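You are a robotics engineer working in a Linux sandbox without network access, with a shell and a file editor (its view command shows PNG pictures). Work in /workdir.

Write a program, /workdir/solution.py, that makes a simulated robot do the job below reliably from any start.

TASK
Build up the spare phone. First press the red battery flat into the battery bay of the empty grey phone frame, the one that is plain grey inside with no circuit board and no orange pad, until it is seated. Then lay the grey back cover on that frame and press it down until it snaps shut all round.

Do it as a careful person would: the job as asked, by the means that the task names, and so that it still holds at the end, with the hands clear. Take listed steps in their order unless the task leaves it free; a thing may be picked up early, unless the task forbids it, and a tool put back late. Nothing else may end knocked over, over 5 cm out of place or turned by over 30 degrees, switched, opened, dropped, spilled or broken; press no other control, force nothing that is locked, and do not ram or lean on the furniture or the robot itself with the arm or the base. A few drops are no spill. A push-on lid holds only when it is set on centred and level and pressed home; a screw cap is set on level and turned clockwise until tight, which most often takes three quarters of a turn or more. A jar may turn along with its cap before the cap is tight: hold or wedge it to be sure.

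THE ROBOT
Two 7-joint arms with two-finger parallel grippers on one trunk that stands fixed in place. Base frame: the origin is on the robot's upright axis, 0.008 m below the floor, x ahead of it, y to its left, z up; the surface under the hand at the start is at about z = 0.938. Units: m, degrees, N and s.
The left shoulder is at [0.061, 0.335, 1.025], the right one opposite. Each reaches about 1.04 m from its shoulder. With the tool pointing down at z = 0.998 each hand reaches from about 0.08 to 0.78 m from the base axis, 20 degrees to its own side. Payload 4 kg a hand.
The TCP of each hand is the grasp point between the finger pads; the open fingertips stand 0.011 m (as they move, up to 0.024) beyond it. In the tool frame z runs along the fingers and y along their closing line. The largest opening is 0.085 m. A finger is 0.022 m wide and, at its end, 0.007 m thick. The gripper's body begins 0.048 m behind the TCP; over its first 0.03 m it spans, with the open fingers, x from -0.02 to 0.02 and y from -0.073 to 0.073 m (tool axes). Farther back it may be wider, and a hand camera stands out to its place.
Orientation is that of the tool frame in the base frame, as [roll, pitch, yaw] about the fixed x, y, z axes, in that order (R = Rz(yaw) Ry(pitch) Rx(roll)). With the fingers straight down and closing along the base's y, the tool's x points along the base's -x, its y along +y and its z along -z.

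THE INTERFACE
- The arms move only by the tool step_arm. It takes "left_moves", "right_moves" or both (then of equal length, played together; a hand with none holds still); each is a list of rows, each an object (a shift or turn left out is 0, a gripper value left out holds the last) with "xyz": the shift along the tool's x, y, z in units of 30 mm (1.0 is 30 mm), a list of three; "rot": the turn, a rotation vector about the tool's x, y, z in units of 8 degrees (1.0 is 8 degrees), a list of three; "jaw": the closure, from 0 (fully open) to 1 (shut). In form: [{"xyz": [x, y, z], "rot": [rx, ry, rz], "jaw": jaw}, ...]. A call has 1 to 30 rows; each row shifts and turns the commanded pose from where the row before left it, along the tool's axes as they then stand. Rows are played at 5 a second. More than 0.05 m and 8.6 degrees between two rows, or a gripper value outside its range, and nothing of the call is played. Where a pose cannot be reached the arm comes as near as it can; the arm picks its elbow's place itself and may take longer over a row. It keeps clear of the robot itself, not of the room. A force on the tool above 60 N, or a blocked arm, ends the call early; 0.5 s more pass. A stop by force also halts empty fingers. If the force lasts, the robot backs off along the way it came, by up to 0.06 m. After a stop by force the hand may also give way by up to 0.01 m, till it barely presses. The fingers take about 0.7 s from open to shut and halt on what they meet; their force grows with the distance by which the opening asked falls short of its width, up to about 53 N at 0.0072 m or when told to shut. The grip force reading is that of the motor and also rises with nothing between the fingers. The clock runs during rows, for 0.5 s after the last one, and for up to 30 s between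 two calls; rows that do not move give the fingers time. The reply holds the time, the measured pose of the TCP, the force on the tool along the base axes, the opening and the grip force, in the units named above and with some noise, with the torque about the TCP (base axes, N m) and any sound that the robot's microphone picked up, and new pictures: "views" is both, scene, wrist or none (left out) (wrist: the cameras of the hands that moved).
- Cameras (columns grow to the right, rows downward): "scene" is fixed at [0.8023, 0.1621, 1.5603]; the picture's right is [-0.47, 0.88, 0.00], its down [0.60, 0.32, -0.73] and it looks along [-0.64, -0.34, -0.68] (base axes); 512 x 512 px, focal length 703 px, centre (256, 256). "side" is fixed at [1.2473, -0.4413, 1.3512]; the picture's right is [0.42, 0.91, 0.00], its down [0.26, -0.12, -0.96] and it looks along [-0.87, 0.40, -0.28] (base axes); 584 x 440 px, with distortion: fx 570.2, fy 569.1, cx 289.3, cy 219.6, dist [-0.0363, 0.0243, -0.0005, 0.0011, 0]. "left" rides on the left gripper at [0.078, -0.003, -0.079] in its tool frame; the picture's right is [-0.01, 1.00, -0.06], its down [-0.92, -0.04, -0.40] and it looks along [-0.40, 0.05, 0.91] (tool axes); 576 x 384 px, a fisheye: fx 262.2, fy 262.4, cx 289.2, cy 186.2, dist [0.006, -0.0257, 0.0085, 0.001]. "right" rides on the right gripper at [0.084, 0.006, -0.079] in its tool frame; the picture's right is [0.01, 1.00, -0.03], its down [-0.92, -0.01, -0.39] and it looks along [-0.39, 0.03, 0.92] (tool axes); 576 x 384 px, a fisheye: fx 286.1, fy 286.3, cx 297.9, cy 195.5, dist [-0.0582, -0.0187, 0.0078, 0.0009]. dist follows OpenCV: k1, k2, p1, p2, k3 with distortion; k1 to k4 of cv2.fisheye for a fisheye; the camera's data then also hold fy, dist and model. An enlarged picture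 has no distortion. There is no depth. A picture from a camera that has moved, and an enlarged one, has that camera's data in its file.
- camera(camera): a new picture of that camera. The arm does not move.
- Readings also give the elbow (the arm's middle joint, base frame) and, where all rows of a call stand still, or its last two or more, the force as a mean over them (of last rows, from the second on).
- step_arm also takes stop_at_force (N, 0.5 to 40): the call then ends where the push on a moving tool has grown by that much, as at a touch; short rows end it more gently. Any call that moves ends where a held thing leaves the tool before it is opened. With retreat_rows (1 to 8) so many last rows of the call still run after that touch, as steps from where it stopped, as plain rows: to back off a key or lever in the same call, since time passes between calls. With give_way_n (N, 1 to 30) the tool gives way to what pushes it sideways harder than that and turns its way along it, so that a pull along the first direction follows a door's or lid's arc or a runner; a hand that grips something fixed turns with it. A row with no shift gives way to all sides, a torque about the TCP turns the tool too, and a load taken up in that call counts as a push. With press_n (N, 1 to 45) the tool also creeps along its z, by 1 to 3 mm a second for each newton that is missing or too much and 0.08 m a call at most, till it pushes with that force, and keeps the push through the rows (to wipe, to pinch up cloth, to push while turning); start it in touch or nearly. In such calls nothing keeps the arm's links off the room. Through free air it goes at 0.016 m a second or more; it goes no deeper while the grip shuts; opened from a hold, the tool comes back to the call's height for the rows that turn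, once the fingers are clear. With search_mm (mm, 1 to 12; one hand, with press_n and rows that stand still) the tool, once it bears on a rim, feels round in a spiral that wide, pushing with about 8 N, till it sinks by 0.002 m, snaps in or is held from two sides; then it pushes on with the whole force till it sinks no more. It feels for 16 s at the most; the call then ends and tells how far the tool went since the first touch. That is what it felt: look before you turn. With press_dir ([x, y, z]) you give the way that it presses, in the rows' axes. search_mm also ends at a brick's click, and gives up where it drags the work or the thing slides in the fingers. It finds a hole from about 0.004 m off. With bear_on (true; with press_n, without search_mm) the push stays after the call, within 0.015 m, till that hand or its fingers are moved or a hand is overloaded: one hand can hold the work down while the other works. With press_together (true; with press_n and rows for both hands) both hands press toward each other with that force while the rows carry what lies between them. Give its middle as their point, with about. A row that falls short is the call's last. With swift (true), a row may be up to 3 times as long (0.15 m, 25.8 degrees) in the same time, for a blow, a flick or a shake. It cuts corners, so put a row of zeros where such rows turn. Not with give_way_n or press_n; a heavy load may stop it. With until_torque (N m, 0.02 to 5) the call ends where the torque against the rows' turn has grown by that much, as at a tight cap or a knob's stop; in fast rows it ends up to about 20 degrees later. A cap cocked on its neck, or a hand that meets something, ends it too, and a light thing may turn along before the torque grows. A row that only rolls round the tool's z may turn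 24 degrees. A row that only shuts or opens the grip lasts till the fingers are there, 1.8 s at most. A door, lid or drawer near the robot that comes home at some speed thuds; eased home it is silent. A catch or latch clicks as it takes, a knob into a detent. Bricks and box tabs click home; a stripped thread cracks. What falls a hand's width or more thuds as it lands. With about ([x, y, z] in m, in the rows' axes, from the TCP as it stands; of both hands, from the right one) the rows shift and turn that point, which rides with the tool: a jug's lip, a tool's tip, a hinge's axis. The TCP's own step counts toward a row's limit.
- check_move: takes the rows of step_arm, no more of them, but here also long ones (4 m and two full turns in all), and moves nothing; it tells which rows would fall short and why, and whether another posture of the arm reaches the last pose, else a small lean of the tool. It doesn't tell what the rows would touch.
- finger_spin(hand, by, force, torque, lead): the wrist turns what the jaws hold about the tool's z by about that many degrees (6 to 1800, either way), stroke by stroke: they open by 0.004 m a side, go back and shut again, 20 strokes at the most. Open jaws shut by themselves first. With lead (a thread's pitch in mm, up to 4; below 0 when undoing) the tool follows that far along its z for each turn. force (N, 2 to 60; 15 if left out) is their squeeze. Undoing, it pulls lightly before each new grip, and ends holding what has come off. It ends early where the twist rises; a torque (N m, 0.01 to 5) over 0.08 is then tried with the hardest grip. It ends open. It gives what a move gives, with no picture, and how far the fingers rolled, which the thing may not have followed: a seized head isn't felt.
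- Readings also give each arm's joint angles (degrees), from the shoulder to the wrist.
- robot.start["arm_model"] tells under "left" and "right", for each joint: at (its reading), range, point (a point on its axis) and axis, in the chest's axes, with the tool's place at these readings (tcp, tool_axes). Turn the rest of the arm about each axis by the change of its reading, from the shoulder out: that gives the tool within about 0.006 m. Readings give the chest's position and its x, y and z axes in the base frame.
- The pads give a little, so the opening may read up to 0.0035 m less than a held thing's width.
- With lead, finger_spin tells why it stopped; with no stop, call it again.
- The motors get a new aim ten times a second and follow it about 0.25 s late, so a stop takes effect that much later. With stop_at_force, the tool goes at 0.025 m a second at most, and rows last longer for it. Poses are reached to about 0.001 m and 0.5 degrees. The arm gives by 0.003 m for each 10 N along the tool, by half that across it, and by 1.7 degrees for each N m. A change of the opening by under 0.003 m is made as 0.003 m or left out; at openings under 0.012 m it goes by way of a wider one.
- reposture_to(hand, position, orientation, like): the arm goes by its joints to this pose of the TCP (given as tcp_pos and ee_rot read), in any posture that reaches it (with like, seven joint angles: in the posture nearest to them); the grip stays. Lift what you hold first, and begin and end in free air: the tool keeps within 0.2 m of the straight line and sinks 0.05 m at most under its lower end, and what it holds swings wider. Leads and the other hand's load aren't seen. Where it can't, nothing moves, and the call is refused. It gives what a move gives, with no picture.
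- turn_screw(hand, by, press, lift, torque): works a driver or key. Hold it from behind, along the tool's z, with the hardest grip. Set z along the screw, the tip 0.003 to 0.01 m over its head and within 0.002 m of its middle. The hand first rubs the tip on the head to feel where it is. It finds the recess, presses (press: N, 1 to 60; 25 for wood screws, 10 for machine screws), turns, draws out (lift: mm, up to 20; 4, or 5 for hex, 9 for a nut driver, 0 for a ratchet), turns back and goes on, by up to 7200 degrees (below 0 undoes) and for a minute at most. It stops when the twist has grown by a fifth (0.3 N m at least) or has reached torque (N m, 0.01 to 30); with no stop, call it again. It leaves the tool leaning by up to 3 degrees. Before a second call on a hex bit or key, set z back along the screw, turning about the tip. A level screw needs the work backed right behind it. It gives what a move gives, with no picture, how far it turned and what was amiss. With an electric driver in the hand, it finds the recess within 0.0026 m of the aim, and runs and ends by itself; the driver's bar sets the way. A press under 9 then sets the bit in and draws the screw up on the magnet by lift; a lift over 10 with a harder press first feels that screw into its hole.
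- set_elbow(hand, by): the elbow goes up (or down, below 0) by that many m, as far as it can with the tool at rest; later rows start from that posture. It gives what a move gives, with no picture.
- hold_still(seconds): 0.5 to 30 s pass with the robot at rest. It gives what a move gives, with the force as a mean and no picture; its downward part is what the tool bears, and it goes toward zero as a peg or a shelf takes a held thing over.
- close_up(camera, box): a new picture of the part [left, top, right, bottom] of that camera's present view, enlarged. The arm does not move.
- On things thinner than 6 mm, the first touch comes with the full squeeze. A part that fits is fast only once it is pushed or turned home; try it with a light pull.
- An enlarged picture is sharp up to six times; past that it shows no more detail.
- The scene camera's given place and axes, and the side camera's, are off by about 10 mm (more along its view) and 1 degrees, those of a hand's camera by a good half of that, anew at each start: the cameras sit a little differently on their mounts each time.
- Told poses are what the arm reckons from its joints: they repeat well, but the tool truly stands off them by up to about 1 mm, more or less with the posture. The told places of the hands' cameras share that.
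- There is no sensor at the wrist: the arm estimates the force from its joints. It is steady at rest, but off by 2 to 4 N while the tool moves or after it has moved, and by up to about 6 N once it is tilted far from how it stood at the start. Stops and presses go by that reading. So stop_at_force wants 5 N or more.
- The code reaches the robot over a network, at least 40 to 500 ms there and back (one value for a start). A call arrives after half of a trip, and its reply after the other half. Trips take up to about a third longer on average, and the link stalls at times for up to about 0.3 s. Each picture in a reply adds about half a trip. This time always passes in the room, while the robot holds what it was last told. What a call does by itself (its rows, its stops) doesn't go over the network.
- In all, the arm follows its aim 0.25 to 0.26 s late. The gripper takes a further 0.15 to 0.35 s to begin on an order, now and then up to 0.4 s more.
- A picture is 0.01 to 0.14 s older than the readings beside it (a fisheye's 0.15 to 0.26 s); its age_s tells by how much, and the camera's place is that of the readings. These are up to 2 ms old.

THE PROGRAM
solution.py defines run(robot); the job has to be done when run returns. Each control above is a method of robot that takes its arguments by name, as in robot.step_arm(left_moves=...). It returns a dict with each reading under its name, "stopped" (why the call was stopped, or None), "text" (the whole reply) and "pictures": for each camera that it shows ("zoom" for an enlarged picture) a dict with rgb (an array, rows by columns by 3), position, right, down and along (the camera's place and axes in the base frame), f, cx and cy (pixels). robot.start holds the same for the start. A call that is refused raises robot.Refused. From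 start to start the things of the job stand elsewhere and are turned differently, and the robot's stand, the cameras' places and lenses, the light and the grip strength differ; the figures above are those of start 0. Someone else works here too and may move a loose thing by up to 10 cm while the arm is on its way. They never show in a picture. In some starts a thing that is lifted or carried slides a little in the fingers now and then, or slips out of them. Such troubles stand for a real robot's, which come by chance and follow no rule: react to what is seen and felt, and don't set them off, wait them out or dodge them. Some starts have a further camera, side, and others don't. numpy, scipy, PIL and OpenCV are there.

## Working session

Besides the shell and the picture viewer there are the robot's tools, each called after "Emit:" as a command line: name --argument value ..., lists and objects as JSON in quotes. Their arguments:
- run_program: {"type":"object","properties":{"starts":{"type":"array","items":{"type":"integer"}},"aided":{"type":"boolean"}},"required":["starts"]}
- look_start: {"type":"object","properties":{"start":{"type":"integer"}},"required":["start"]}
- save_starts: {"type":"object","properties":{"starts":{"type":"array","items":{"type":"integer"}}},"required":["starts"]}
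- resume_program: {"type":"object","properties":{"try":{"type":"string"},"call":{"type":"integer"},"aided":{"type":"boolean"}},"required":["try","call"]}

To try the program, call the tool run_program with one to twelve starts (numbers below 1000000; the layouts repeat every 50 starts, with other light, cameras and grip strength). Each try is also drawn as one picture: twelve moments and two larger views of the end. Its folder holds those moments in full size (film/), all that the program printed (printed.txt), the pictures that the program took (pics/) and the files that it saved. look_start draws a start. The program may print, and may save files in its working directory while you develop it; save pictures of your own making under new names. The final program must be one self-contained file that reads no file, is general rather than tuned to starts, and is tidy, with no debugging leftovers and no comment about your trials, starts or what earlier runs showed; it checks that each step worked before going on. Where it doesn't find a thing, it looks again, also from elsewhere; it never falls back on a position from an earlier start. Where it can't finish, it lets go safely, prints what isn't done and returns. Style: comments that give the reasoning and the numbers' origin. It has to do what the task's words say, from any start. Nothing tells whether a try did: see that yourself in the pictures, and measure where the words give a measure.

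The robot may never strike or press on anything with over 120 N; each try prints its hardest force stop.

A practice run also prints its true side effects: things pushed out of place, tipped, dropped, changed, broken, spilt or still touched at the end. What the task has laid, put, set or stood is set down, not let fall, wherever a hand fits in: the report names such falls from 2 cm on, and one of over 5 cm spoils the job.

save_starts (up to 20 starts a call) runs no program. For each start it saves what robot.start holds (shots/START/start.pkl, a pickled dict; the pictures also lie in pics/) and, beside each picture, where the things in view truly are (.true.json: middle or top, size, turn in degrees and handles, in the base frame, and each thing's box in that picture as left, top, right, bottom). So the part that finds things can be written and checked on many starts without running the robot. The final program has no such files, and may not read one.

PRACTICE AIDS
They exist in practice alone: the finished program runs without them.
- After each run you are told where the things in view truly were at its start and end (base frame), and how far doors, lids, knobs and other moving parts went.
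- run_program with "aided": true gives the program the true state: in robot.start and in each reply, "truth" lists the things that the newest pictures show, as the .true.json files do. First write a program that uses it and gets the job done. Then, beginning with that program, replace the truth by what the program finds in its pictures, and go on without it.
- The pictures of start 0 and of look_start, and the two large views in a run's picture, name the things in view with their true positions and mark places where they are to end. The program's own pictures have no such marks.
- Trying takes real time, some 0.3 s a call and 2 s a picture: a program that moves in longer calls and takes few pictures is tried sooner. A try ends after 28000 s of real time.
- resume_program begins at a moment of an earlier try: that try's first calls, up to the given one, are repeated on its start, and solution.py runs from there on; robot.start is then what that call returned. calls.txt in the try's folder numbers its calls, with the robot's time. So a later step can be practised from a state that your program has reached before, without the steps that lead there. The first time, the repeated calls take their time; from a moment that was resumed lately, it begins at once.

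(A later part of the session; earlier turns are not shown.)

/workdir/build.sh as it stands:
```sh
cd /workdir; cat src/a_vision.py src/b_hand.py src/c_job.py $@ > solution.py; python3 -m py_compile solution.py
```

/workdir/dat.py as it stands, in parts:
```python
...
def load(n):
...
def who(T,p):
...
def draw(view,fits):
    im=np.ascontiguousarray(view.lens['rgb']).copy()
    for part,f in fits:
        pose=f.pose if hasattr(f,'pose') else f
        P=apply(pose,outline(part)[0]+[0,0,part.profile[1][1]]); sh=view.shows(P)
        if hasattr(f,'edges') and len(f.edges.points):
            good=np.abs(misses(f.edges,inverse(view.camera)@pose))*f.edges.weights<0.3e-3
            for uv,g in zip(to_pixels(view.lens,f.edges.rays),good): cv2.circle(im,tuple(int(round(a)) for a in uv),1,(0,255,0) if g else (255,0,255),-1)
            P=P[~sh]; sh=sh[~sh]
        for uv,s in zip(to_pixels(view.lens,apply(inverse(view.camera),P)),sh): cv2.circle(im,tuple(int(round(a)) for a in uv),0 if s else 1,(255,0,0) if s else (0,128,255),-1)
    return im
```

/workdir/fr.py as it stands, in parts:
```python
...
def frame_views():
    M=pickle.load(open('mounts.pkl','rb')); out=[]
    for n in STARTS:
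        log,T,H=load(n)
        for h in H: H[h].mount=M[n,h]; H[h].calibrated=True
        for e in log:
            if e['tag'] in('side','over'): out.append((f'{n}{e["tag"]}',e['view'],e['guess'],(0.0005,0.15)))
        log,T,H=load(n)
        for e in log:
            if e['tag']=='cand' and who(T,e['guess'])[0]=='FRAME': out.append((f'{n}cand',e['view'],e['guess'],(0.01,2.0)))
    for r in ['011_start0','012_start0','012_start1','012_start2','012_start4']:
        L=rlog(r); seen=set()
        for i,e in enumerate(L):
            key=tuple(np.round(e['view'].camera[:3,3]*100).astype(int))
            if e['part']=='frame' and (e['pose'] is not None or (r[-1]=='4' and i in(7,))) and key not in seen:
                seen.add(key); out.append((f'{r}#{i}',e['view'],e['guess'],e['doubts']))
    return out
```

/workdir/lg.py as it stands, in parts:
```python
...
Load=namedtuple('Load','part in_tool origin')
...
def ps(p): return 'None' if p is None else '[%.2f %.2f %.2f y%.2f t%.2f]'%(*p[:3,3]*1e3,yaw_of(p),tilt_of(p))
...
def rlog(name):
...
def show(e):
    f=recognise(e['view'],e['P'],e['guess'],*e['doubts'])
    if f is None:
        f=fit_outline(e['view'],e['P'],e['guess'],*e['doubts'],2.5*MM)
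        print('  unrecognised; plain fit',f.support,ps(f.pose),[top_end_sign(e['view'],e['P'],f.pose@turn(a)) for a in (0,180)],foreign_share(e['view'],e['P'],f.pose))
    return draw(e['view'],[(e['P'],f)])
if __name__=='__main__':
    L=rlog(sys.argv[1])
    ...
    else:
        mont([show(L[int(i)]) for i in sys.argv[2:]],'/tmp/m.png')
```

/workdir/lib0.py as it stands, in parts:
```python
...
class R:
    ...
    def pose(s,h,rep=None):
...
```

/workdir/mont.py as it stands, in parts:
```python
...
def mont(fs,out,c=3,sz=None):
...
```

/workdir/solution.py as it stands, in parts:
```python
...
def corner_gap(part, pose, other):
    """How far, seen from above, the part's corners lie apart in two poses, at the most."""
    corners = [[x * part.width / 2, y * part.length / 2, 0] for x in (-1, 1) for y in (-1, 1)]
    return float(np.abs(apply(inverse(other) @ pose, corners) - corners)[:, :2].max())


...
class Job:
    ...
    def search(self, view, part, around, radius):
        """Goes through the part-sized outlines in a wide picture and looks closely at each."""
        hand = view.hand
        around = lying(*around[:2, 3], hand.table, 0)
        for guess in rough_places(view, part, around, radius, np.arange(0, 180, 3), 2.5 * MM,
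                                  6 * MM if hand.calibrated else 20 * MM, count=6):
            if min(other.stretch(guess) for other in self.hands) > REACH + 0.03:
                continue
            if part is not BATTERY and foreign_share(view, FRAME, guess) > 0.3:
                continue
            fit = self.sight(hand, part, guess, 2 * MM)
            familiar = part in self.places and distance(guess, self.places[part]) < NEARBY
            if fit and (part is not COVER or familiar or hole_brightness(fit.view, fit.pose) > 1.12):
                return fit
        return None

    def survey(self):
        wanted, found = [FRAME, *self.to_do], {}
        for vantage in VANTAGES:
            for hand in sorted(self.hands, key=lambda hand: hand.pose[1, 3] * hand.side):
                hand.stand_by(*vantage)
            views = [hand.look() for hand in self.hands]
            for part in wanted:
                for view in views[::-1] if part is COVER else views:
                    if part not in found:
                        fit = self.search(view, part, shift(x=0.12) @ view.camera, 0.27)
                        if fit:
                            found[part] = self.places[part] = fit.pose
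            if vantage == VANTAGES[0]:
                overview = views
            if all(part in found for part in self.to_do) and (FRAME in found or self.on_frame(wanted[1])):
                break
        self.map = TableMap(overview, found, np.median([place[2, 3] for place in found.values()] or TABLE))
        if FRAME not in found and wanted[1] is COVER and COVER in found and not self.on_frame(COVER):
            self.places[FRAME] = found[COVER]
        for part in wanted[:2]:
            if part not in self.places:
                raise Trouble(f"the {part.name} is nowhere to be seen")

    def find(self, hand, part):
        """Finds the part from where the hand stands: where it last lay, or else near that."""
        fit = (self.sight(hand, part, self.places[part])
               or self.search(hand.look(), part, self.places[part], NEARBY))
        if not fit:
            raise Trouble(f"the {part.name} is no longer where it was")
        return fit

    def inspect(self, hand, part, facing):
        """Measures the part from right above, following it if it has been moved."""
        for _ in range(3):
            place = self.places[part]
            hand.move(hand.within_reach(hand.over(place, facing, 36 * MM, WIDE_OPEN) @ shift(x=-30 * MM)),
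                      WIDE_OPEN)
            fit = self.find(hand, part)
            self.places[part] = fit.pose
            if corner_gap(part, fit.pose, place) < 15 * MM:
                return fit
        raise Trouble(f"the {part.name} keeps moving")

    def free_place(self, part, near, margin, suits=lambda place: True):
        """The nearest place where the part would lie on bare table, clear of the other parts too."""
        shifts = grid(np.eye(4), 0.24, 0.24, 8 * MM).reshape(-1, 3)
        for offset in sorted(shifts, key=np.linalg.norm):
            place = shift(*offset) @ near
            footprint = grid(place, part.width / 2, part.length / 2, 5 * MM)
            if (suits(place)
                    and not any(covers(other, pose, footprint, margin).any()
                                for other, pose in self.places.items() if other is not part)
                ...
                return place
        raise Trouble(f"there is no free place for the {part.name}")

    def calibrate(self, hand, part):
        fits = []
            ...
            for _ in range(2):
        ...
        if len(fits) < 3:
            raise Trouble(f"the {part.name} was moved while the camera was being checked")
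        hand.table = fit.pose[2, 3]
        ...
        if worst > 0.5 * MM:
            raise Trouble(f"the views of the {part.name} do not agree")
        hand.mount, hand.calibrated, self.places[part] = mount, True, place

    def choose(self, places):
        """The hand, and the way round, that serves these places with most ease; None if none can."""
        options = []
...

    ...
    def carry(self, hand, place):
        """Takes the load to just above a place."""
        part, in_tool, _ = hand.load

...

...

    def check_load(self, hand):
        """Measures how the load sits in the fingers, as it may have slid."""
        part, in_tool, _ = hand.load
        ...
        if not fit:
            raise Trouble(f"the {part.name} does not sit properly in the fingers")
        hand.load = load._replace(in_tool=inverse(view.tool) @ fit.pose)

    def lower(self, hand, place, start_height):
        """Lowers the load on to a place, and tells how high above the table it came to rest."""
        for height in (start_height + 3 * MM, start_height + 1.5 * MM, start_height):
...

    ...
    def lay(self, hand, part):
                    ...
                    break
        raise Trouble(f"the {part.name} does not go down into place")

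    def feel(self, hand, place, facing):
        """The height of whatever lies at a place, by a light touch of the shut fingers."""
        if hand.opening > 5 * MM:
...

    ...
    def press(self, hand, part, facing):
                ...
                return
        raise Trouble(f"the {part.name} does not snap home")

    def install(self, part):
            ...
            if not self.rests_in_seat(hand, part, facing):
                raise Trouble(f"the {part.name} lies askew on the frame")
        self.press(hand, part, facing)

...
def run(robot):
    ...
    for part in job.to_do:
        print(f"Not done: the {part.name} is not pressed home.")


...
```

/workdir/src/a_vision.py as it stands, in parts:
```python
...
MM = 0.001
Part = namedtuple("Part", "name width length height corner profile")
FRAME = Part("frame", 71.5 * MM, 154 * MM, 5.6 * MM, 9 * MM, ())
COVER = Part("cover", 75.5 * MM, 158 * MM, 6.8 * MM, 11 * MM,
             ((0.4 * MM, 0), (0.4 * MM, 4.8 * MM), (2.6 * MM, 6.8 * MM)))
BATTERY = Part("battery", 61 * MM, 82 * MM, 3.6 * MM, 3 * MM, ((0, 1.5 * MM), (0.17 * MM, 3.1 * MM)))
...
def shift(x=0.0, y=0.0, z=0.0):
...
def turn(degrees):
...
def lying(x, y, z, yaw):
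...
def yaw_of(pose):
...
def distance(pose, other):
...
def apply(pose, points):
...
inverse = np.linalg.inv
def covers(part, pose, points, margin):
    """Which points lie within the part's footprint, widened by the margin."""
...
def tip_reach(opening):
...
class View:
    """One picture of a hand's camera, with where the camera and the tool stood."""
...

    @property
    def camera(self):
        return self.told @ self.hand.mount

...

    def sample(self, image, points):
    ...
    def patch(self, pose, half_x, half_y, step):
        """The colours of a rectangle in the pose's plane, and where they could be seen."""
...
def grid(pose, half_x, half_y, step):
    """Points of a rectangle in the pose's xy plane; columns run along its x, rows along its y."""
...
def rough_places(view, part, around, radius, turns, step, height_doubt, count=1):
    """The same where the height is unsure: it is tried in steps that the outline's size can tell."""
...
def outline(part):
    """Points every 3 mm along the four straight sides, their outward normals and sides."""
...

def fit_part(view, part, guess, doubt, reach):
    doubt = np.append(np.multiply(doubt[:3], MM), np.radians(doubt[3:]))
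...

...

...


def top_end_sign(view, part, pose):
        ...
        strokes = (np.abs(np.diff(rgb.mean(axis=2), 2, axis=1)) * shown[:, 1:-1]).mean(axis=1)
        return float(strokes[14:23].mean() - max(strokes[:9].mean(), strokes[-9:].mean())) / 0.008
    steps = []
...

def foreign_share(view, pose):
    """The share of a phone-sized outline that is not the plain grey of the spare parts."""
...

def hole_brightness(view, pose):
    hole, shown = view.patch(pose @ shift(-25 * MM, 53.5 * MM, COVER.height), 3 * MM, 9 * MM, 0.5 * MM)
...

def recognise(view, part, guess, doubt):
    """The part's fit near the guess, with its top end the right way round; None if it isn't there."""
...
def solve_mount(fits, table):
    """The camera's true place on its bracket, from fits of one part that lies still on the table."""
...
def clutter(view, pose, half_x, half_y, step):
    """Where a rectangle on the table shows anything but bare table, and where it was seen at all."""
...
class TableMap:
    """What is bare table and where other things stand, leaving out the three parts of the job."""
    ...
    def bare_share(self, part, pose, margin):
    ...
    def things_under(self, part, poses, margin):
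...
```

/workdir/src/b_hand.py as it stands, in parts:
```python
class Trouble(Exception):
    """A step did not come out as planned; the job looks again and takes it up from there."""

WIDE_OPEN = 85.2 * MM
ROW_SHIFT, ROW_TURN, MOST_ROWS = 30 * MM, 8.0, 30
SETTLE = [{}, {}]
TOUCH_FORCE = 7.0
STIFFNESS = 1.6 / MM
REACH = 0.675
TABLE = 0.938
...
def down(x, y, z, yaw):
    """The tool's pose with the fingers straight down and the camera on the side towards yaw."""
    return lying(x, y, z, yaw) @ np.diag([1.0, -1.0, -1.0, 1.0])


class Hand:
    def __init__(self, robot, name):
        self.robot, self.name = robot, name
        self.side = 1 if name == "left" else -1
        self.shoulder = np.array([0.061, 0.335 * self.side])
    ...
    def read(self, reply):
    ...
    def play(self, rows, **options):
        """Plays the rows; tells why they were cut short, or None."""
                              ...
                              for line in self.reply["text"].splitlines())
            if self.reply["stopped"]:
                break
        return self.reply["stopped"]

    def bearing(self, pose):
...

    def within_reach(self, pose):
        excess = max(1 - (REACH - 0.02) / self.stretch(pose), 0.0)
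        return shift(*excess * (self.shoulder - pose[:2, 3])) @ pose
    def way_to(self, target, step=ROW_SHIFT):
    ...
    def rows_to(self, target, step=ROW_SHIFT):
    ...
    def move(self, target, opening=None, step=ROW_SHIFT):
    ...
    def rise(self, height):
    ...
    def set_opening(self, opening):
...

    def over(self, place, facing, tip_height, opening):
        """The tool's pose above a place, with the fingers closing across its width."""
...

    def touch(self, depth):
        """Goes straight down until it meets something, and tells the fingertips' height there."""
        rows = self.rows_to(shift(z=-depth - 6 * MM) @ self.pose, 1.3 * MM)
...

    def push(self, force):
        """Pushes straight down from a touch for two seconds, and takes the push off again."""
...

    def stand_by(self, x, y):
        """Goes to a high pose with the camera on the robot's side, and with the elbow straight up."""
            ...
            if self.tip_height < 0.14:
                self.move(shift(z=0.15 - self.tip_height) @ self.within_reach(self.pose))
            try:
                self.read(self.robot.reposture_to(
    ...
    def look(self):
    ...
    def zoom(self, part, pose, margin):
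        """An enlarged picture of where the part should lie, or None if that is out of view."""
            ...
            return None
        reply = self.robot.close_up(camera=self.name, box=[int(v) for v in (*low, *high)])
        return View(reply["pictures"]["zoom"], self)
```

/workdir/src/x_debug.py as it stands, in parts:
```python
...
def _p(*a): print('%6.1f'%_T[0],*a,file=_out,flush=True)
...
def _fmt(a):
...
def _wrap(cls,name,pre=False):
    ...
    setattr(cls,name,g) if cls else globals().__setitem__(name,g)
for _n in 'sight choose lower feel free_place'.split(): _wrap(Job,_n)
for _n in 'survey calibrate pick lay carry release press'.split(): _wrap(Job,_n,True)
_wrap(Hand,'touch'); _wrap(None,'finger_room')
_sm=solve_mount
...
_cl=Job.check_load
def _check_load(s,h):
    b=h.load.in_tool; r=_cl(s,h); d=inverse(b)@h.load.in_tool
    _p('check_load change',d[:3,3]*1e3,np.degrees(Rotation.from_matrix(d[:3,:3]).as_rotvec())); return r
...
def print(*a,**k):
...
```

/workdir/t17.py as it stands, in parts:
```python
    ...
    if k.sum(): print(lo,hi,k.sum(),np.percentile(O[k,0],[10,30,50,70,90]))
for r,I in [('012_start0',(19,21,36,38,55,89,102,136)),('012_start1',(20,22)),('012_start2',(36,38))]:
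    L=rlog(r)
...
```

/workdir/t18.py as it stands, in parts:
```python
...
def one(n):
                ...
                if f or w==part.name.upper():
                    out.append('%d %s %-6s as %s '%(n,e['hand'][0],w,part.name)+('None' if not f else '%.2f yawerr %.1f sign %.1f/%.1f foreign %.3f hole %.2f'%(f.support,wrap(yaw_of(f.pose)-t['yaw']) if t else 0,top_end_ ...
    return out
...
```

```bash
cd /workdir; sed -i 's|strokes\[-9:\].mean())) / 0.008|strokes[-9:].mean())) / 0.025|' src/a_vision.py
cat > t19.py <<'E'
exec(open('lg.py').read().split("if __name__")[0])
ims=[]
def rep(name,f):
    rgb,sh=f.view.patch(f.pose@shift(z=6.8*MM),30*MM,70*MM,1*MM); g=rgb.mean(2)[sh]
    o,s2=f.view.patch(f.pose,55*MM,100*MM,2*MM); tb=np.percentile(o.mean(2)[s2],85)
    print(name,ps(f.pose),'hole %.2f'%hole_brightness(f.view,f.pose),np.percentile(g,[5,25,50])/tb)
    ims.append(np.clip(f.view.sample(f.view.rgb,grid(f.pose@shift(z=6.8*MM),45*MM,88*MM,0.6*MM))*190,0,255).astype(np.uint8)[::-1])
for n in (2,3,9,10,17):
    log,T,H=load(n)
    for e in log:
        if e['tag']=='cand' and who(T,e['guess'])[0] in('COVER','cust'):
            f=recognise(e['view'],COVER,e['guess'],(10,10,10,2,2,5))
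            if f: rep('%d %s'%(n,who(T,e['guess'])[0]),f)
for r in ('012_start0','012_start1','012_start2','012_start4'):
    seen=set()
    for i,e in enumerate(rlog(r)):
        key=tuple(np.round(np.r_[e['view'].camera[:3,3],e['guess'][:2,3]]*25).astype(int))
        if e['part']=='cover' and e['view'].camera[2,3]>1.2 and key not in seen:
            seen.add(key); f=recognise(e['view'],COVER,e['guess'],(10,10,10,2,2,5))
            if f: rep(r,f)
mont(ims,'/tmp/m.png',10)
E
python3 t19.py
```

```text
2 COVER [529.10 -247.09 927.37 y-164.91 t0.57] hole 1.17 [0.27 0.28 0.28]
3 COVER [474.35 -120.99 925.37 y-165.13 t0.57] hole 1.50 [0.28 0.29 0.29]
3 COVER [472.83 -125.18 932.61 y-165.11 t1.84] hole 1.77 [0.31 0.31 0.32]
3 cust [659.85 -246.31 944.47 y171.52 t1.70] hole 0.00 [0.53 0.6  0.68]
9 COVER [503.66 -144.96 932.98 y-169.40 t0.53] hole 1.40 [0.28 0.29 0.29]
9 COVER [505.16 -145.61 920.75 y-169.47 t0.63] hole 1.66 [0.29 0.3  0.3 ]
9 cust [678.15 -276.36 926.72 y-166.99 t1.82] hole 0.00 [0.49 0.56 0.63]
10 COVER [509.18 -229.58 939.72 y159.99 t2.34] hole 1.37 [0.32 0.33 0.34]
17 COVER [436.87 -94.44 954.87 y176.95 t0.42] hole 1.58 [0.27 0.27 0.28]
17 COVER [443.28 -94.18 939.23 y176.08 t0.70] hole 2.10 [0.27 0.28 0.29]
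17 cust [640.83 -233.36 945.14 y-178.85 t1.27] hole 0.00 [0.38 0.45 0.51]
012_start0 [449.72 -197.77 942.42 y-174.85 t1.24] hole 1.88 [0.28 0.28 0.29]
012_start1 [508.91 -157.54 919.31 y-169.20 t0.66] hole 1.47 [0.29 0.29 0.29]
012_start1 [448.82 23.44 924.92 y81.56 t0.47] hole 1.90 [0.28 0.29 0.31]
012_start1 [448.93 23.50 924.37 y81.53 t0.46] hole 1.92 [0.27 0.29 0.31]
012_start2 [528.62 -246.85 928.25 y-164.99 t0.68] hole 1.00 [0.28 0.28 0.29]
012_start2 [527.78 -247.18 927.14 y-164.76 t0.72] hole 1.97 [0.26 0.26 0.27]
012_start2 [501.49 -112.77 931.87 y113.44 t4.08] hole 1.94 [0.26 0.28 0.29]
012_start4 [485.23 -240.13 930.06 y-165.64 t0.53] hole 1.38 [0.32 0.32 0.33]
```

View /tmp/m.png

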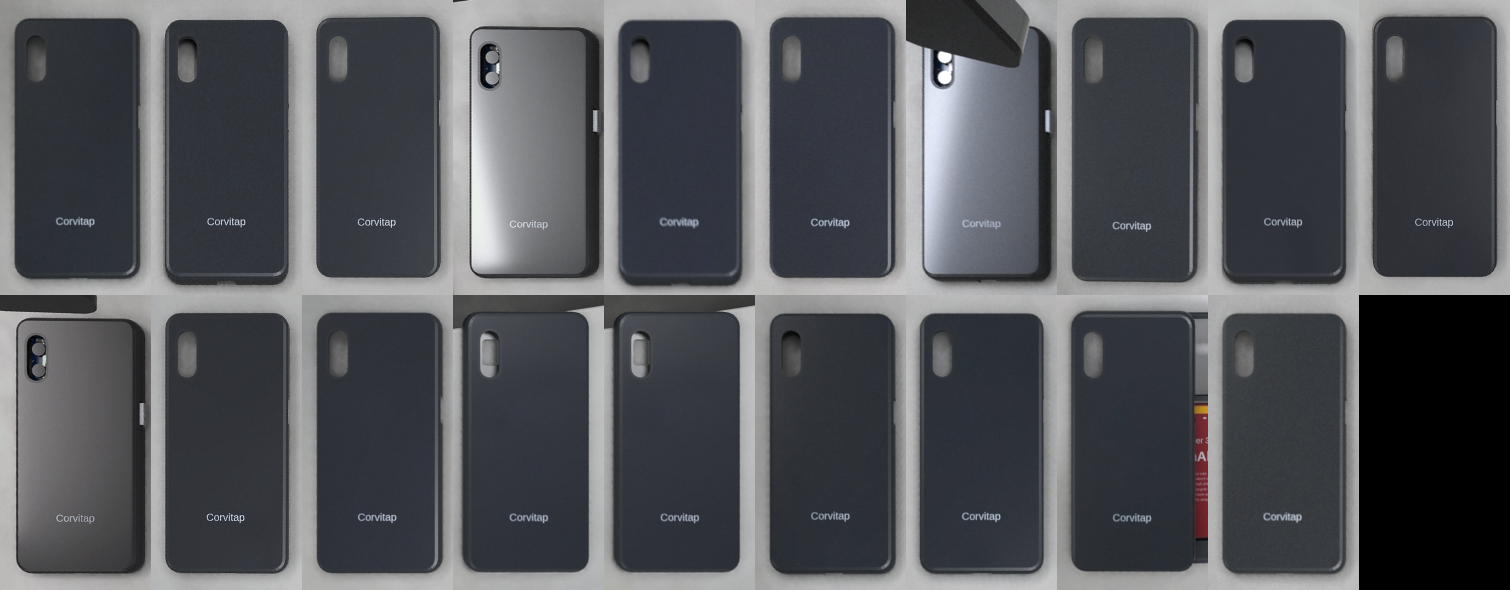

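```bash
cd /workdir; python3 - <<'E'
p='src/a_vision.py'; s=open(p).read()
a=s.index('def hole_brightness'); b=s.index('def recognise')
s=s[:a]+'''def hole_detail(view, pose):
    rgb, shown = view.patch(pose @ shift(-25 * MM, 53.5 * MM, COVER.height), 3.5 * MM, 9 * MM, 0.5 * MM)
    grey = np.log(rgb.mean(axis=2) + 0.1)
    return float(np.std(grey - cv2.GaussianBlur(grey, (0, 0), 3))) if shown.all() else np.inf


'''+s[b:]
open(p,'w').write(s)

p='src/b_hand.py'; s=open(p).read()
s=s.replace('''

WIDE_OPEN =''','''

class Displaced(Trouble):
    """The part is out of the fingers and lies somewhere close to the hand."""


WIDE_OPEN =''',1)
s=s.replace('''    return lying(x, y, z, yaw) @ np.diag([1.0, -1.0, -1.0, 1.0])
''','''    return lying(x, y, z, yaw) @ np.diag([1.0, -1.0, -1.0, 1.0])


def over(place, facing, height, opening):
    """The tool's pose with the fingertips so high above a place, closing across its width."""
    return shift(z=height) @ place @ down(0, 0, tip_reach(opening), facing)
''')
a=s.index('    def over(self'); b=s.index('    def touch(')
s=s[:a]+'''    def level(self, place, height=0.0):
        """The place laid level, so high above the table."""
        return lying(*place[:2, 3], self.table + height, yaw_of(place))

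'''+s[b:]
s=s.replace('''            if self.reply["stopped"]:
                break
''','''            if "left the tool" in str(self.reply["stopped"]) and self.load:
                raise Displaced(f"the {self.load.part.name} slipped out of the fingers")
            if self.reply["stopped"]:
                break
''')
a=s.index('    def push(self'); b=s.index('    def stand_by')
s=s[:a]+'''    def push(self, force, rows=({},) * 10):
        """Pushes straight down from a touch while the rows last, and takes the push off again."""
        self.play(list(rows), press_n=force)
        sag = max(self.reply[f"{self.name}_ft_force"][2], 0.0) / STIFFNESS
        self.play(self.rows_to(shift(z=sag + 4 * MM) @ self.pose, 10 * MM))

'''+s[b:]
s=s.replace('''                self.move(shift(z=0.15 - self.tip_height) @ self.within_reach(self.pose))
''','''                self.move(shift(z=0.15 - self.tip_height) @ self.within_reach(self.pose, 0.55))
''')
s=s.replace('''    def within_reach(self, pose):
        excess = max(1 - (REACH - 0.02) / self.stretch(pose), 0.0)''','''    def within_reach(self, pose, reach=REACH - 0.02):
        excess = max(1 - reach / self.stretch(pose), 0.0)''')
s=s.replace('''        reply = self.robot.close_up(camera=self.name, box=[int(v) for v in (*low, *high)])
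        return View(reply["pictures"]["zoom"], self)''','''        self.read(self.robot.close_up(camera=self.name, box=[int(v) for v in (*low, *high)]))
        return View(self.reply["pictures"]["zoom"], self)''')
s=s.replace('''    @property
    def tip_height''','''    def grips(self, part):
        return abs(self.opening - part.width) < 1.8 * MM

    @property
    def tip_height''')
open(p,'w').write(s)
E
cat > src/c_job.py <<'E'


Seat = namedtuple("Seat", "along wall landing loose home")
SEATS = {BATTERY: Seat(-20 * MM, 3.4 * MM, (1.5 * MM, 6.6 * MM), 7.8 * MM, 6.3 * MM),
         COVER: Seat(0.0, 4.8 * MM, (0.7 * MM, 2.6 * MM), 9.7 * MM, 7.8 * MM)}
BAY = Part("bay", 65 * MM, 86 * MM, 0, 0, ())
FINGERTIPS = Part("fingertips", 22 * MM, 22 * MM, 0, 0, ())
PLAY, SQUEEZE = 7 * MM, 3.3 * MM
GRASP_OFFSETS = np.arange(-30, 31, 3) * MM
LOW, HIGH = 14 * MM, 27 * MM
VANTAGES = [(0.45, 0.15), (0.55, 0.15), (0.37, 0.15), (0.48, 0.30)]
PARKED = (0.45, 0.47)
NEARBY = 0.13
MOST_FAILURES, MOST_SLIPS = 10, 40

DOUBT_UNCALIBRATED = (10, 10, 10, 2, 2, 5)
DOUBT_FRAME = (10, 10, 1.5, 0.3, 0.3, 5)
DOUBT_LOOSE = (10, 10, 4, 2, 2, 5)
DOUBT_HELD = (1, 3, 1, 2, 0.4, 1)


def corner_gap(part, pose, other):
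    """How far, seen from above, the part's corners lie apart in two poses, at the most."""
    corners = [[x * part.width / 2, y * part.length / 2, 0] for x in (-1, 1) for y in (-1, 1)]
    return float(np.abs(apply(inverse(other) @ pose, corners) - corners)[:, :2].max())


def finger_room(part, pose, obstacles):
    """The gap between the part and the nearest obstacle beside it, for each of the grasp offsets."""
    x, y, _ = apply(inverse(pose), obstacles).T
    gap = np.abs(x) - part.width / 2
    return np.array([min(gap[(gap > 0) & (np.abs(y - offset) < 13 * MM)], default=22 * MM)
                     for offset in GRASP_OFFSETS])


class Job:
    def __init__(self, robot):
        self.robot = robot
        self.hands = [Hand(robot, "left"), Hand(robot, "right")]
        self.hand, self.facing = self.hands[0], 90
        self.to_do = [BATTERY, COVER]
        self.places, self.map, self.jammed = {}, None, False

    def seat(self, part):
        return self.places[FRAME] @ shift(y=SEATS[part].along)

    def on_frame(self, part):
        if part not in self.places or FRAME not in self.places:
            return False
        footprint = grid(self.places[part], part.width / 2, part.length / 2, 1 * MM)
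        return covers(FRAME, self.places[FRAME], footprint, -2 * MM).any()

    def sight(self, hand, part, guess):
        doubt = DOUBT_UNCALIBRATED
        if hand.calibrated:
            guess, doubt = hand.level(guess), DOUBT_FRAME if part is FRAME else DOUBT_LOOSE
        return recognise(hand.zoom(part, guess, 18 * MM), part, guess, doubt)

    def search(self, view, part, around, radius):
        """Goes through the part-sized outlines in a wide picture and looks closely at each."""
        hand = view.hand
        around = lying(*around[:2, 3], hand.table, 0)
        for guess in rough_places(view, part, around, radius, np.arange(0, 180, 3), 2.5 * MM,
                                  6 * MM if hand.calibrated else 20 * MM, count=6):
            if min(other.stretch(guess) for other in self.hands) > REACH + 0.03:
                continue
            if part is not BATTERY and foreign_share(view, guess) > 0.3:
                continue
            fit = self.sight(hand, part, guess)
            familiar = part in self.places and distance(guess, self.places[part]) < 60 * MM
            if fit and (part is not COVER or familiar or hole_detail(fit.view, fit.pose) < 0.12):
                return fit
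        return None

    def survey(self):
        wanted, found = [FRAME, *self.to_do], {}
        for vantage in VANTAGES:
            for hand in sorted(self.hands, key=lambda hand: hand.pose[1, 3] * hand.side):
                hand.stand_by(*vantage)
            views = [hand.look() for hand in self.hands]
            for part in wanted:
                for view in views[::-1] if part is COVER else views:
                    if part not in found:
                        fit = self.search(view, part, shift(x=0.12) @ view.camera, 0.27)
                        if fit:
                            found[part] = self.places[part] = fit.pose
            if vantage == VANTAGES[0]:
                overview = views
            if all(part in found for part in self.to_do) and (FRAME in found or self.on_frame(wanted[1])):
                break
        self.map = TableMap(overview, self.places,
                            np.median([place[2, 3] for place in found.values()] or TABLE))
        for part in wanted[:2]:
            if part not in self.places:
                raise Trouble(f"the {part.name} is nowhere to be seen")

    def find(self, part):
        """Finds the part from where the hand stands: where it last lay, or else near that."""
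        fit = (self.sight(self.hand, part, self.places[part])
               or self.search(self.hand.look(), part, self.places[part], NEARBY))
        if not fit:
            raise Trouble(f"the {part.name} is no longer where it was")
        self.places[part] = fit.pose
        return fit

    def inspect(self, part):
        """Measures the part from right above, following it if it has been moved."""
        hand = self.hand
        for _ in range(3):
            place = self.places[part]
            above = over(hand.level(place), self.facing, 40 * MM, WIDE_OPEN) @ shift(x=-35 * MM)
            hand.move(hand.within_reach(above), WIDE_OPEN)
            fit = self.find(part)
            if corner_gap(part, fit.pose, place) < 15 * MM:
                return fit
        raise Trouble(f"the {part.name} keeps moving")

    def free_place(self, part, near, margin, hands):
        """The nearest place in the hands' reach where the part would lie on bare table."""
        shifts = grid(np.eye(4), 0.24, 0.24, 8 * MM).reshape(-1, 3)
        for offset in sorted(shifts, key=np.linalg.norm):
            place = shift(*offset) @ self.hand.level(near)
            footprint = grid(place, part.width / 2, part.length / 2, 5 * MM)
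            if (all(hand.stretch(place) < REACH - 0.03 for hand in hands)
                    and not any(covers(other, pose, footprint, margin).any()
                                for other, pose in self.places.items() if other is not part)
                    and self.map.bare_share(part, place, margin) == 1):
                return place
        raise Trouble(f"there is no free place for the {part.name}")

    def calibrate(self, part):
        hand, fits = self.hand, []
        for winding, back, aside, height in ((-125, 20, 55, 90), (-40, 60, -55, 50),
                                             (40, 20, -55, 80), (125, 60, 55, 50)):
            for _ in range(2):
                place = self.places[part]
                above = down(*place[:2, 3], place[2, 3] + (height + 15) * MM,
                             hand.bearing(place) + winding * hand.side)
                hand.move(hand.within_reach(above @ shift(-back * MM, aside * MM)), WIDE_OPEN)
                fit = self.find(part)
                if distance(fit.pose, place) < 30 * MM:
                    fits.append(fit)
                    break
                fits = []
        if len(fits) < 3:
            raise Trouble(f"the {part.name} was moved while the camera was being checked")
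        hand.table = fit.pose[2, 3]
        spot = self.free_place(FINGERTIPS, fit.pose, 22 * MM, [hand])
        hand.move(down(*spot[:2, 3], hand.pose[2, 3], hand.bearing(spot) + hand.winding(hand.pose)), 0.0)
        hand.rise(22 * MM - hand.tip_height)
        hand.table += hand.touch(45 * MM)
        hand.rise(25 * MM)
        mount, place, worst = solve_mount(fits, hand.table)
        if worst > 0.5 * MM:
            raise Trouble(f"the views of the {part.name} do not agree")
        hand.mount, hand.calibrated, self.places[part] = mount, True, place

    def choose(self, places):
        """The hand, and the way round, that serves these places with most ease; None if none can."""
        options = []
        for hand in self.hands:
            stretch = max(hand.stretch(place) for place in places)
            for facing in (90, -90):
                winding = max(abs(hand.winding(place @ turn(facing))) for place in places)
                cost = (max(stretch, 0.55) + max(stretch - 0.63, 0) + 0.004 * max(winding - 150, 0)
                        + 0.0001 * winding - 0.08 * hand.calibrated)
                if stretch < REACH or len(places) == 1:
                    options.append((cost, hand, facing))
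        return min(options, key=lambda option: option[0])[1:] if options else None

    def call_up(self, choice, target):
        """Gets the other hand out of the way, and this one's camera calibrated on the target."""
        self.hand, self.facing = choice
        for other in self.hands:
            if other is not self.hand and other.pose[1, 3] * other.side < PARKED[1] - 0.02:
                other.stand_by(*PARKED)
        if not self.hand.calibrated:
            self.calibrate(target)

    def things_beside(self, part, fit):
        """The points around a fit where its picture shows other things than the part or the frame."""
        area = (self.hand.level(fit.pose), part.width / 2 + 22 * MM, 45 * MM, 1 * MM)
        points = grid(*area)[clutter(fit.view, *area)[0]]
        return points[~covers(part, fit.pose, points, 9 * MM)
                      & ~covers(FRAME, self.places[FRAME], points, 9 * MM)]

    def frame_beside(self, part, place):
        """The points around the part where the frame would stop a finger too high for a hold."""
        points = grid(place, part.width / 2 + 22 * MM, 45 * MM, 1 * MM)
        raised = covers(FRAME, self.places[FRAME], points, 0.0)
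        if part is BATTERY:
            raised &= ~covers(BAY, self.seat(part), points, 0.0)
        hold = points[..., 2] + SEATS[part].wall - self.hand.table - FRAME.height
        return points[raised & (hold < 1.5 * MM)]

    def pick(self, part, frame_fit=None):
        hand = self.hand
        fit = self.inspect(part)
        propped = self.on_frame(part) or fit.pose[2, 3] > hand.table + 2 * MM
        place = fit.pose if propped else hand.level(fit.pose)
        room = finger_room(part, place, np.vstack([self.things_beside(part, fit), self.frame_beside(part, place)]))
        cost = np.abs(GRASP_OFFSETS) / 8 + np.maximum(15 * MM - room, 0) + (room < 11.5 * MM)
        if frame_fit and part is COVER:
            cost += np.maximum(14 * MM - finger_room(part, frame_fit.pose, self.things_beside(part, frame_fit)), 0)
        if cost.min() >= 1:
            self.shove(part)
        offset = GRASP_OFFSETS[cost.argmin()]
        grasp = place @ shift(y=offset)

        opening = part.width + PLAY
        hand.move(over(grasp, self.facing, 22 * MM, opening), opening)
        hand.move(over(grasp, self.facing, 13 * MM, opening))
        ground = hand.touch(19 * MM) + hand.table - grasp[2, 3]
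        if ground > SEATS[part].wall - 1.5 * MM:
            self.shove(part)
        if propped:
            ground = max(ground, 0.0)
        hold = over(grasp, self.facing, ground + 0.5 * MM, part.width)
        hand.rise(hold[2, 3] - hand.pose[2, 3])
        hand.set_opening(part.width - SQUEEZE)
        if not hand.grips(part):
            hand.set_opening(opening)
            self.shove(part)
        hand.load = Load(part, inverse(hold) @ shift(z=0.0 if propped else ground) @ place, place)
        hand.rise(LOW - 4 * MM * propped)

    def shove(self, part):
        """Slides a part that the fingers cannot get round to where they can, or into its bay."""
        hand, place = self.hand, self.places[part]
        if part is BATTERY and self.on_frame(part):
            points, normals, sides = outline(part)
            bay = hand.level(self.seat(part))
            in_bay = apply(inverse(bay) @ place, points)[:, :2]
            excess = np.abs(in_bay) - [BAY.width / 2, BAY.length / 2]
            worst, axis = np.unravel_index(excess.argmax(), excess.shape)
            weights = np.maximum(excess[:, axis], 1e-6) * (sides == sides[worst])
            across = sides[worst] < 2
            beside = np.average(points, axis=0, weights=weights) + normals[worst] * (10 if across else 14) * MM
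            self.hover(place @ shift(*beside))
            hand.rise(FRAME.height + 0.9 * MM - hand.tip_height)
            stroke = np.average(excess[:, axis], weights=weights) + 4.7 * MM
            hand.move(shift(*-np.sign(in_bay[worst, axis]) * stroke * bay[:3, axis]) @ hand.pose, step=3 * MM)
        else:
            way = (self.free_place(part, place, 16 * MM, [hand]) - hand.level(place))[:3, 3]
            way *= min(60 * MM / max(np.linalg.norm(way), MM), 1.0)
            self.feel(place)
            hand.push(6, [{}] * 4 + hand.rows_to(shift(*way) @ hand.pose, 3 * MM))
        hand.rise(25 * MM)
        raise Displaced(f"the {part.name} had to be slid to a better place")

    def carry(self, place):
        """Takes the load to just above a place."""
        hand = self.hand
        part, in_tool, _ = hand.load
        to_tool = inverse(in_tool)
        way = [pose @ in_tool for pose in hand.way_to(hand.level(place, LOW) @ to_tool)]
        height = HIGH if self.map.things_under(part, way, 8 * MM) else LOW
        if way[0][2, 3] < hand.table + height - 3 * MM:
            hand.move(hand.level(way[0], height) @ to_tool)
        hand.move(hand.level(place, height) @ to_tool)

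    def check_load(self):
        """Measures how the load sits in the fingers, as it may have slid."""
        hand = self.hand
        part, in_tool, _ = hand.load
        view = hand.zoom(part, hand.pose @ in_tool, 12 * MM)
        if not hand.grips(part):
            raise Displaced(f"the {part.name} slipped out of the fingers")
        fit = recognise(view, part, view.tool @ in_tool, DOUBT_HELD)
        if not fit:
            raise Trouble(f"the {part.name} does not sit properly in the fingers")
        hand.load = hand.load._replace(in_tool=inverse(view.tool) @ fit.pose)

    def lower(self, place, tolerance):
        """Lowers the load on to a place, and tells how high above the table it came to rest."""
        hand = self.hand
        part, in_tool, _ = hand.load
        for height in np.linspace(11, 7.5, 6) * MM:
            hand.move(hand.level(place, height) @ inverse(in_tool))
            if corner_gap(part, hand.pose @ in_tool, hand.level(place)) < tolerance:
                break
        hand.touch(height)
        return (hand.pose @ in_tool)[2, 3] - hand.table

    def release(self):
        hand = self.hand
        part, in_tool, _ = hand.load
        self.places[part], hand.load = hand.pose @ in_tool, None
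        hand.set_opening(part.width + PLAY)
        hand.rise(30 * MM)

    def set_down(self, place):
        self.carry(place)
        self.lower(place, 3 * MM)
        self.release()

    def look_past_load(self):
        """Measures the frame again, with the load held beside it."""
        hand, part = self.hand, self.hand.load.part
        aside = part.width / 2 + FRAME.width / 2 + 22 * MM
        beside = max((self.places[FRAME] @ shift(x=sign * aside) for sign in (-1, 1)),
                     key=lambda place: self.map.bare_share(part, place, 10 * MM)
                     - max(hand.stretch(place) - REACH + 0.02, 0) * 20)
        self.carry(hand.within_reach(beside))
        self.find(FRAME)

    def lay(self, part, frame_known):
        hand = self.hand
        lowest, highest = SEATS[part].landing
        for spread in (0, 0.7 * MM, 1.3 * MM):
            if part is COVER and (spread or not frame_known):
                self.look_past_load()
            self.carry(self.seat(part))
            if part is BATTERY:
                self.find(FRAME)
                self.carry(self.seat(part))
            for x, y in [(0, 0)] + [(0, 1), (0, -1), (1, 0), (-1, 0)] * bool(spread):
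                self.check_load()
                snaps = hand.snaps
                height = self.lower(self.seat(part) @ shift(x * spread, y * spread),
                                    0.25 * MM if part is COVER else 0.8 * MM)
                if lowest < height < highest or hand.snaps > snaps:
                    return self.release()
                hand.rise(LOW - height)
                if height <= lowest:
                    break
        raise Trouble(f"the {part.name} does not go down into place")

    def hover(self, place):
        """Brings the shut fingers to just above a place."""
        hand = self.hand
        clear = 22 * MM if hand.opening > 5 * MM else 13 * MM
        if hand.tip_height < clear - 2 * MM:
            hand.rise(clear - hand.tip_height)
        if hand.opening > 5 * MM:
            hand.move(over(hand.level(place), self.facing, clear, 0.0))
            hand.set_opening(0.0)
        hand.move(over(hand.level(place), self.facing, 15 * MM, 0.0))

    def feel(self, place):
        """The height of whatever lies at a place, by a light touch of the shut fingers."""
        self.hover(place)
        return self.hand.touch(15 * MM)

    def rests_in_seat(self, part):
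        place = self.inspect(part).pose
        if part is BATTERY:
            frame = self.sight(self.hand, FRAME, self.places[FRAME])
            if not frame:
                return False
            self.places[FRAME] = frame.pose
        slope = np.abs(place[2, :2]) * [part.width * (part is BATTERY), part.length]
        if corner_gap(part, place, self.seat(part)) > 3.5 * MM or slope.max() > 2 * MM + (part is COVER) * MM:
            return False
        if 4.4 * MM < self.feel(place) < SEATS[part].loose:
            return True
        self.hand.rise(25 * MM)
        return False

    def press(self, part):
        for along in (0, -0.28, 0.28):
            spot = self.places[part] @ shift(y=along * part.length)
            height = self.feel(spot) if along else np.inf
            for force in (20, 36, 45):
                if height > SEATS[part].home:
                    self.hand.push(force)
                    height = self.feel(spot)
            if height > SEATS[part].home:
                self.jammed = True
                raise Trouble(f"the {part.name} does not snap home")
        self.hand.rise(25 * MM)

    def install(self, part):
        if not self.choose([self.places[part], self.seat(part)]):
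            self.call_up(self.choose([self.places[part]]), part)
            self.pick(part)
            self.set_down(self.free_place(part, self.places[part], 16 * MM, self.hands))
        self.call_up(self.choose([self.places[part], self.seat(part)]) or self.choose([self.seat(part)]), FRAME)
        stacked = self.on_frame(part)
        if self.jammed or not (stacked and self.rests_in_seat(part)):
            self.jammed = False
            self.pick(part, None if stacked else self.inspect(FRAME))
            self.lay(part, not stacked)
            if not self.rests_in_seat(part):
                raise Trouble(f"the {part.name} lies askew on the frame")
        self.press(part)

    def let_go(self):
        hand = self.hand
        if hand.load and hand.grips(hand.load.part):
            self.set_down(self.free_place(hand.load.part, hand.load.origin, 16 * MM, [hand]))
        elif hand.load:
            self.release()

    def complete(self, part, trouble):
        failures = slips = 0
        while failures < MOST_FAILURES and slips < MOST_SLIPS:
            try:
                self.let_go()
                if isinstance(trouble, Displaced):
                    self.inspect(part)
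                elif trouble or part not in self.places:
                    self.survey()
                self.install(part)
                return True
            except (Trouble, self.robot.Refused) as error:
                print(f"Looking again: {error}.")
                trouble = error
                slips += isinstance(error, Displaced)
                failures += not isinstance(error, Displaced)
        return False


def run(robot):
    job = Job(robot)
    while job.to_do and job.complete(job.to_do[0], None):
        print(f"The {job.to_do.pop(0).name} is pressed home.")
    for part in job.to_do:
        print(f"Not done: the {part.name} is not pressed home.")
    job.let_go()
    for hand in job.hands:
        hand.stand_by(*PARKED)
E
python3 - <<'E'
p='/workdir/src/x_debug.py'; s=open(p).read()
s=s.replace("'sight choose lower feel free_place'","'sight lower feel free_place rests_in_seat'").replace("'survey calibrate pick lay carry release press'","'survey call_up pick lay carry release press shove look_past_load'")
s=s.replace("_wrap(Hand,'touch'); _wrap(None,'finger_room')",'''_wrap(None,'hole_detail')
_fr=finger_room
def finger_room(*a):
    r=_fr(*a)
    if r.min()<0.021: _p('room',_fmt(r))
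    return r
_AIM=[None]
_lo=Job.lower
def _lower(s,place,tol):
    _AIM[0]=s.hand.level(place)
    try: return _lo(s,place,tol)
    finally: _AIM[0]=None
Job.lower=_lower
def _err(h):
    d=inverse(_AIM[0])@h.pose@h.load.in_tool; return '%.2f %.2f %.2f yaw %.2f'%(*d[:3,3]*1e3,yaw_of(d))
_mv=Hand.move
def _move(h,*a,**k):
    _mv(h,*a,**k)
    if _AIM[0] is not None: _p('      aim err',_err(h))
Hand.move=_move
_to=Hand.touch
def _touch(h,d):
    r=_to(h,d)
    if _AIM[0] is not None: _p('      landed',_err(h))
    elif h.opening>0.005 or d>0.03: _p('touch %.2f'%(r*1e3))
    return r
Hand.touch=_touch
MOST_FAILURES=4''')
s=s.replace('''def _check_load(s,h):
    b=h.load.in_tool; r=_cl(s,h);''','''def _check_load(s):
    h=s.hand; b=h.load.in_tool; r=_cl(s);''')
open(p,'w').write(s)
p='/workdir/lg.py'; s=open(p).read()
s=s.replace("fit_outline","fit_part").replace("foreign_share(e['view'],e['P'],f.pose)","foreign_share(e['view'],f.pose)")
open(p,'w').write(s)
p='/workdir/dat.py'; s=open(p).read()
s=s.replace("part.profile[1][1]","0.8*part.height")
open(p,'w').write(s)
E
sed -i 's/hole_brightness/hole_detail/' t19.py; sed -i 's/ if shown.all() else np.inf//' src/a_vision.py; python3 t19.py | cut -c1-80; sed -i 's/cv2.GaussianBlur(grey, (0, 0), 3)))$/cv2.GaussianBlur(grey, (0, 0), 3))) if shown.all() else np.inf/' src/a_vision.py; sh build.sh src/x_debug.py
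```

```text
2 COVER [529.10 -247.09 927.37 y-164.91 t0.57] hole 0.04 [0.27 0.28 0.28]
3 COVER [474.35 -120.99 925.37 y-165.13 t0.57] hole 0.06 [0.28 0.29 0.29]
3 COVER [472.83 -125.18 932.61 y-165.11 t1.84] hole 0.03 [0.31 0.31 0.32]
3 cust [659.85 -246.31 944.47 y171.52 t1.70] hole 0.34 [0.53 0.6  0.68]
9 COVER [503.66 -144.96 932.98 y-169.40 t0.53] hole 0.07 [0.28 0.29 0.29]
9 COVER [505.16 -145.61 920.75 y-169.47 t0.63] hole 0.04 [0.29 0.3  0.3 ]
9 cust [678.15 -276.36 926.72 y-166.99 t1.82] hole 0.28 [0.49 0.56 0.63]
10 COVER [509.18 -229.58 939.72 y159.99 t2.34] hole 0.04 [0.32 0.33 0.34]
17 COVER [436.87 -94.44 954.87 y176.95 t0.42] hole 0.07 [0.27 0.27 0.28]
17 COVER [443.28 -94.18 939.23 y176.08 t0.70] hole 0.03 [0.27 0.28 0.29]
17 cust [640.83 -233.36 945.14 y-178.85 t1.27] hole 0.24 [0.38 0.45 0.51]
012_start0 [449.72 -197.77 942.42 y-174.85 t1.24] hole 0.03 [0.28 0.28 0.29]
012_start1 [508.91 -157.54 919.31 y-169.20 t0.66] hole 0.05 [0.29 0.29 0.29]
012_start1 [448.82 23.44 924.92 y81.56 t0.47] hole 0.07 [0.28 0.29 0.31]
012_start1 [448.93 23.50 924.37 y81.53 t0.46] hole 0.07 [0.27 0.29 0.31]
012_start2 [528.62 -246.85 928.25 y-164.99 t0.68] hole 0.05 [0.28 0.28 0.29]
012_start2 [527.78 -247.18 927.14 y-164.76 t0.72] hole 0.02 [0.26 0.26 0.27]
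012_start2 [501.49 -112.77 931.87 y113.44 t4.08] hole 0.02 [0.26 0.28 0.29]
012_start4 [485.23 -240.13 930.06 y-165.64 t0.53] hole 0.03 [0.32 0.32 0.33]
```

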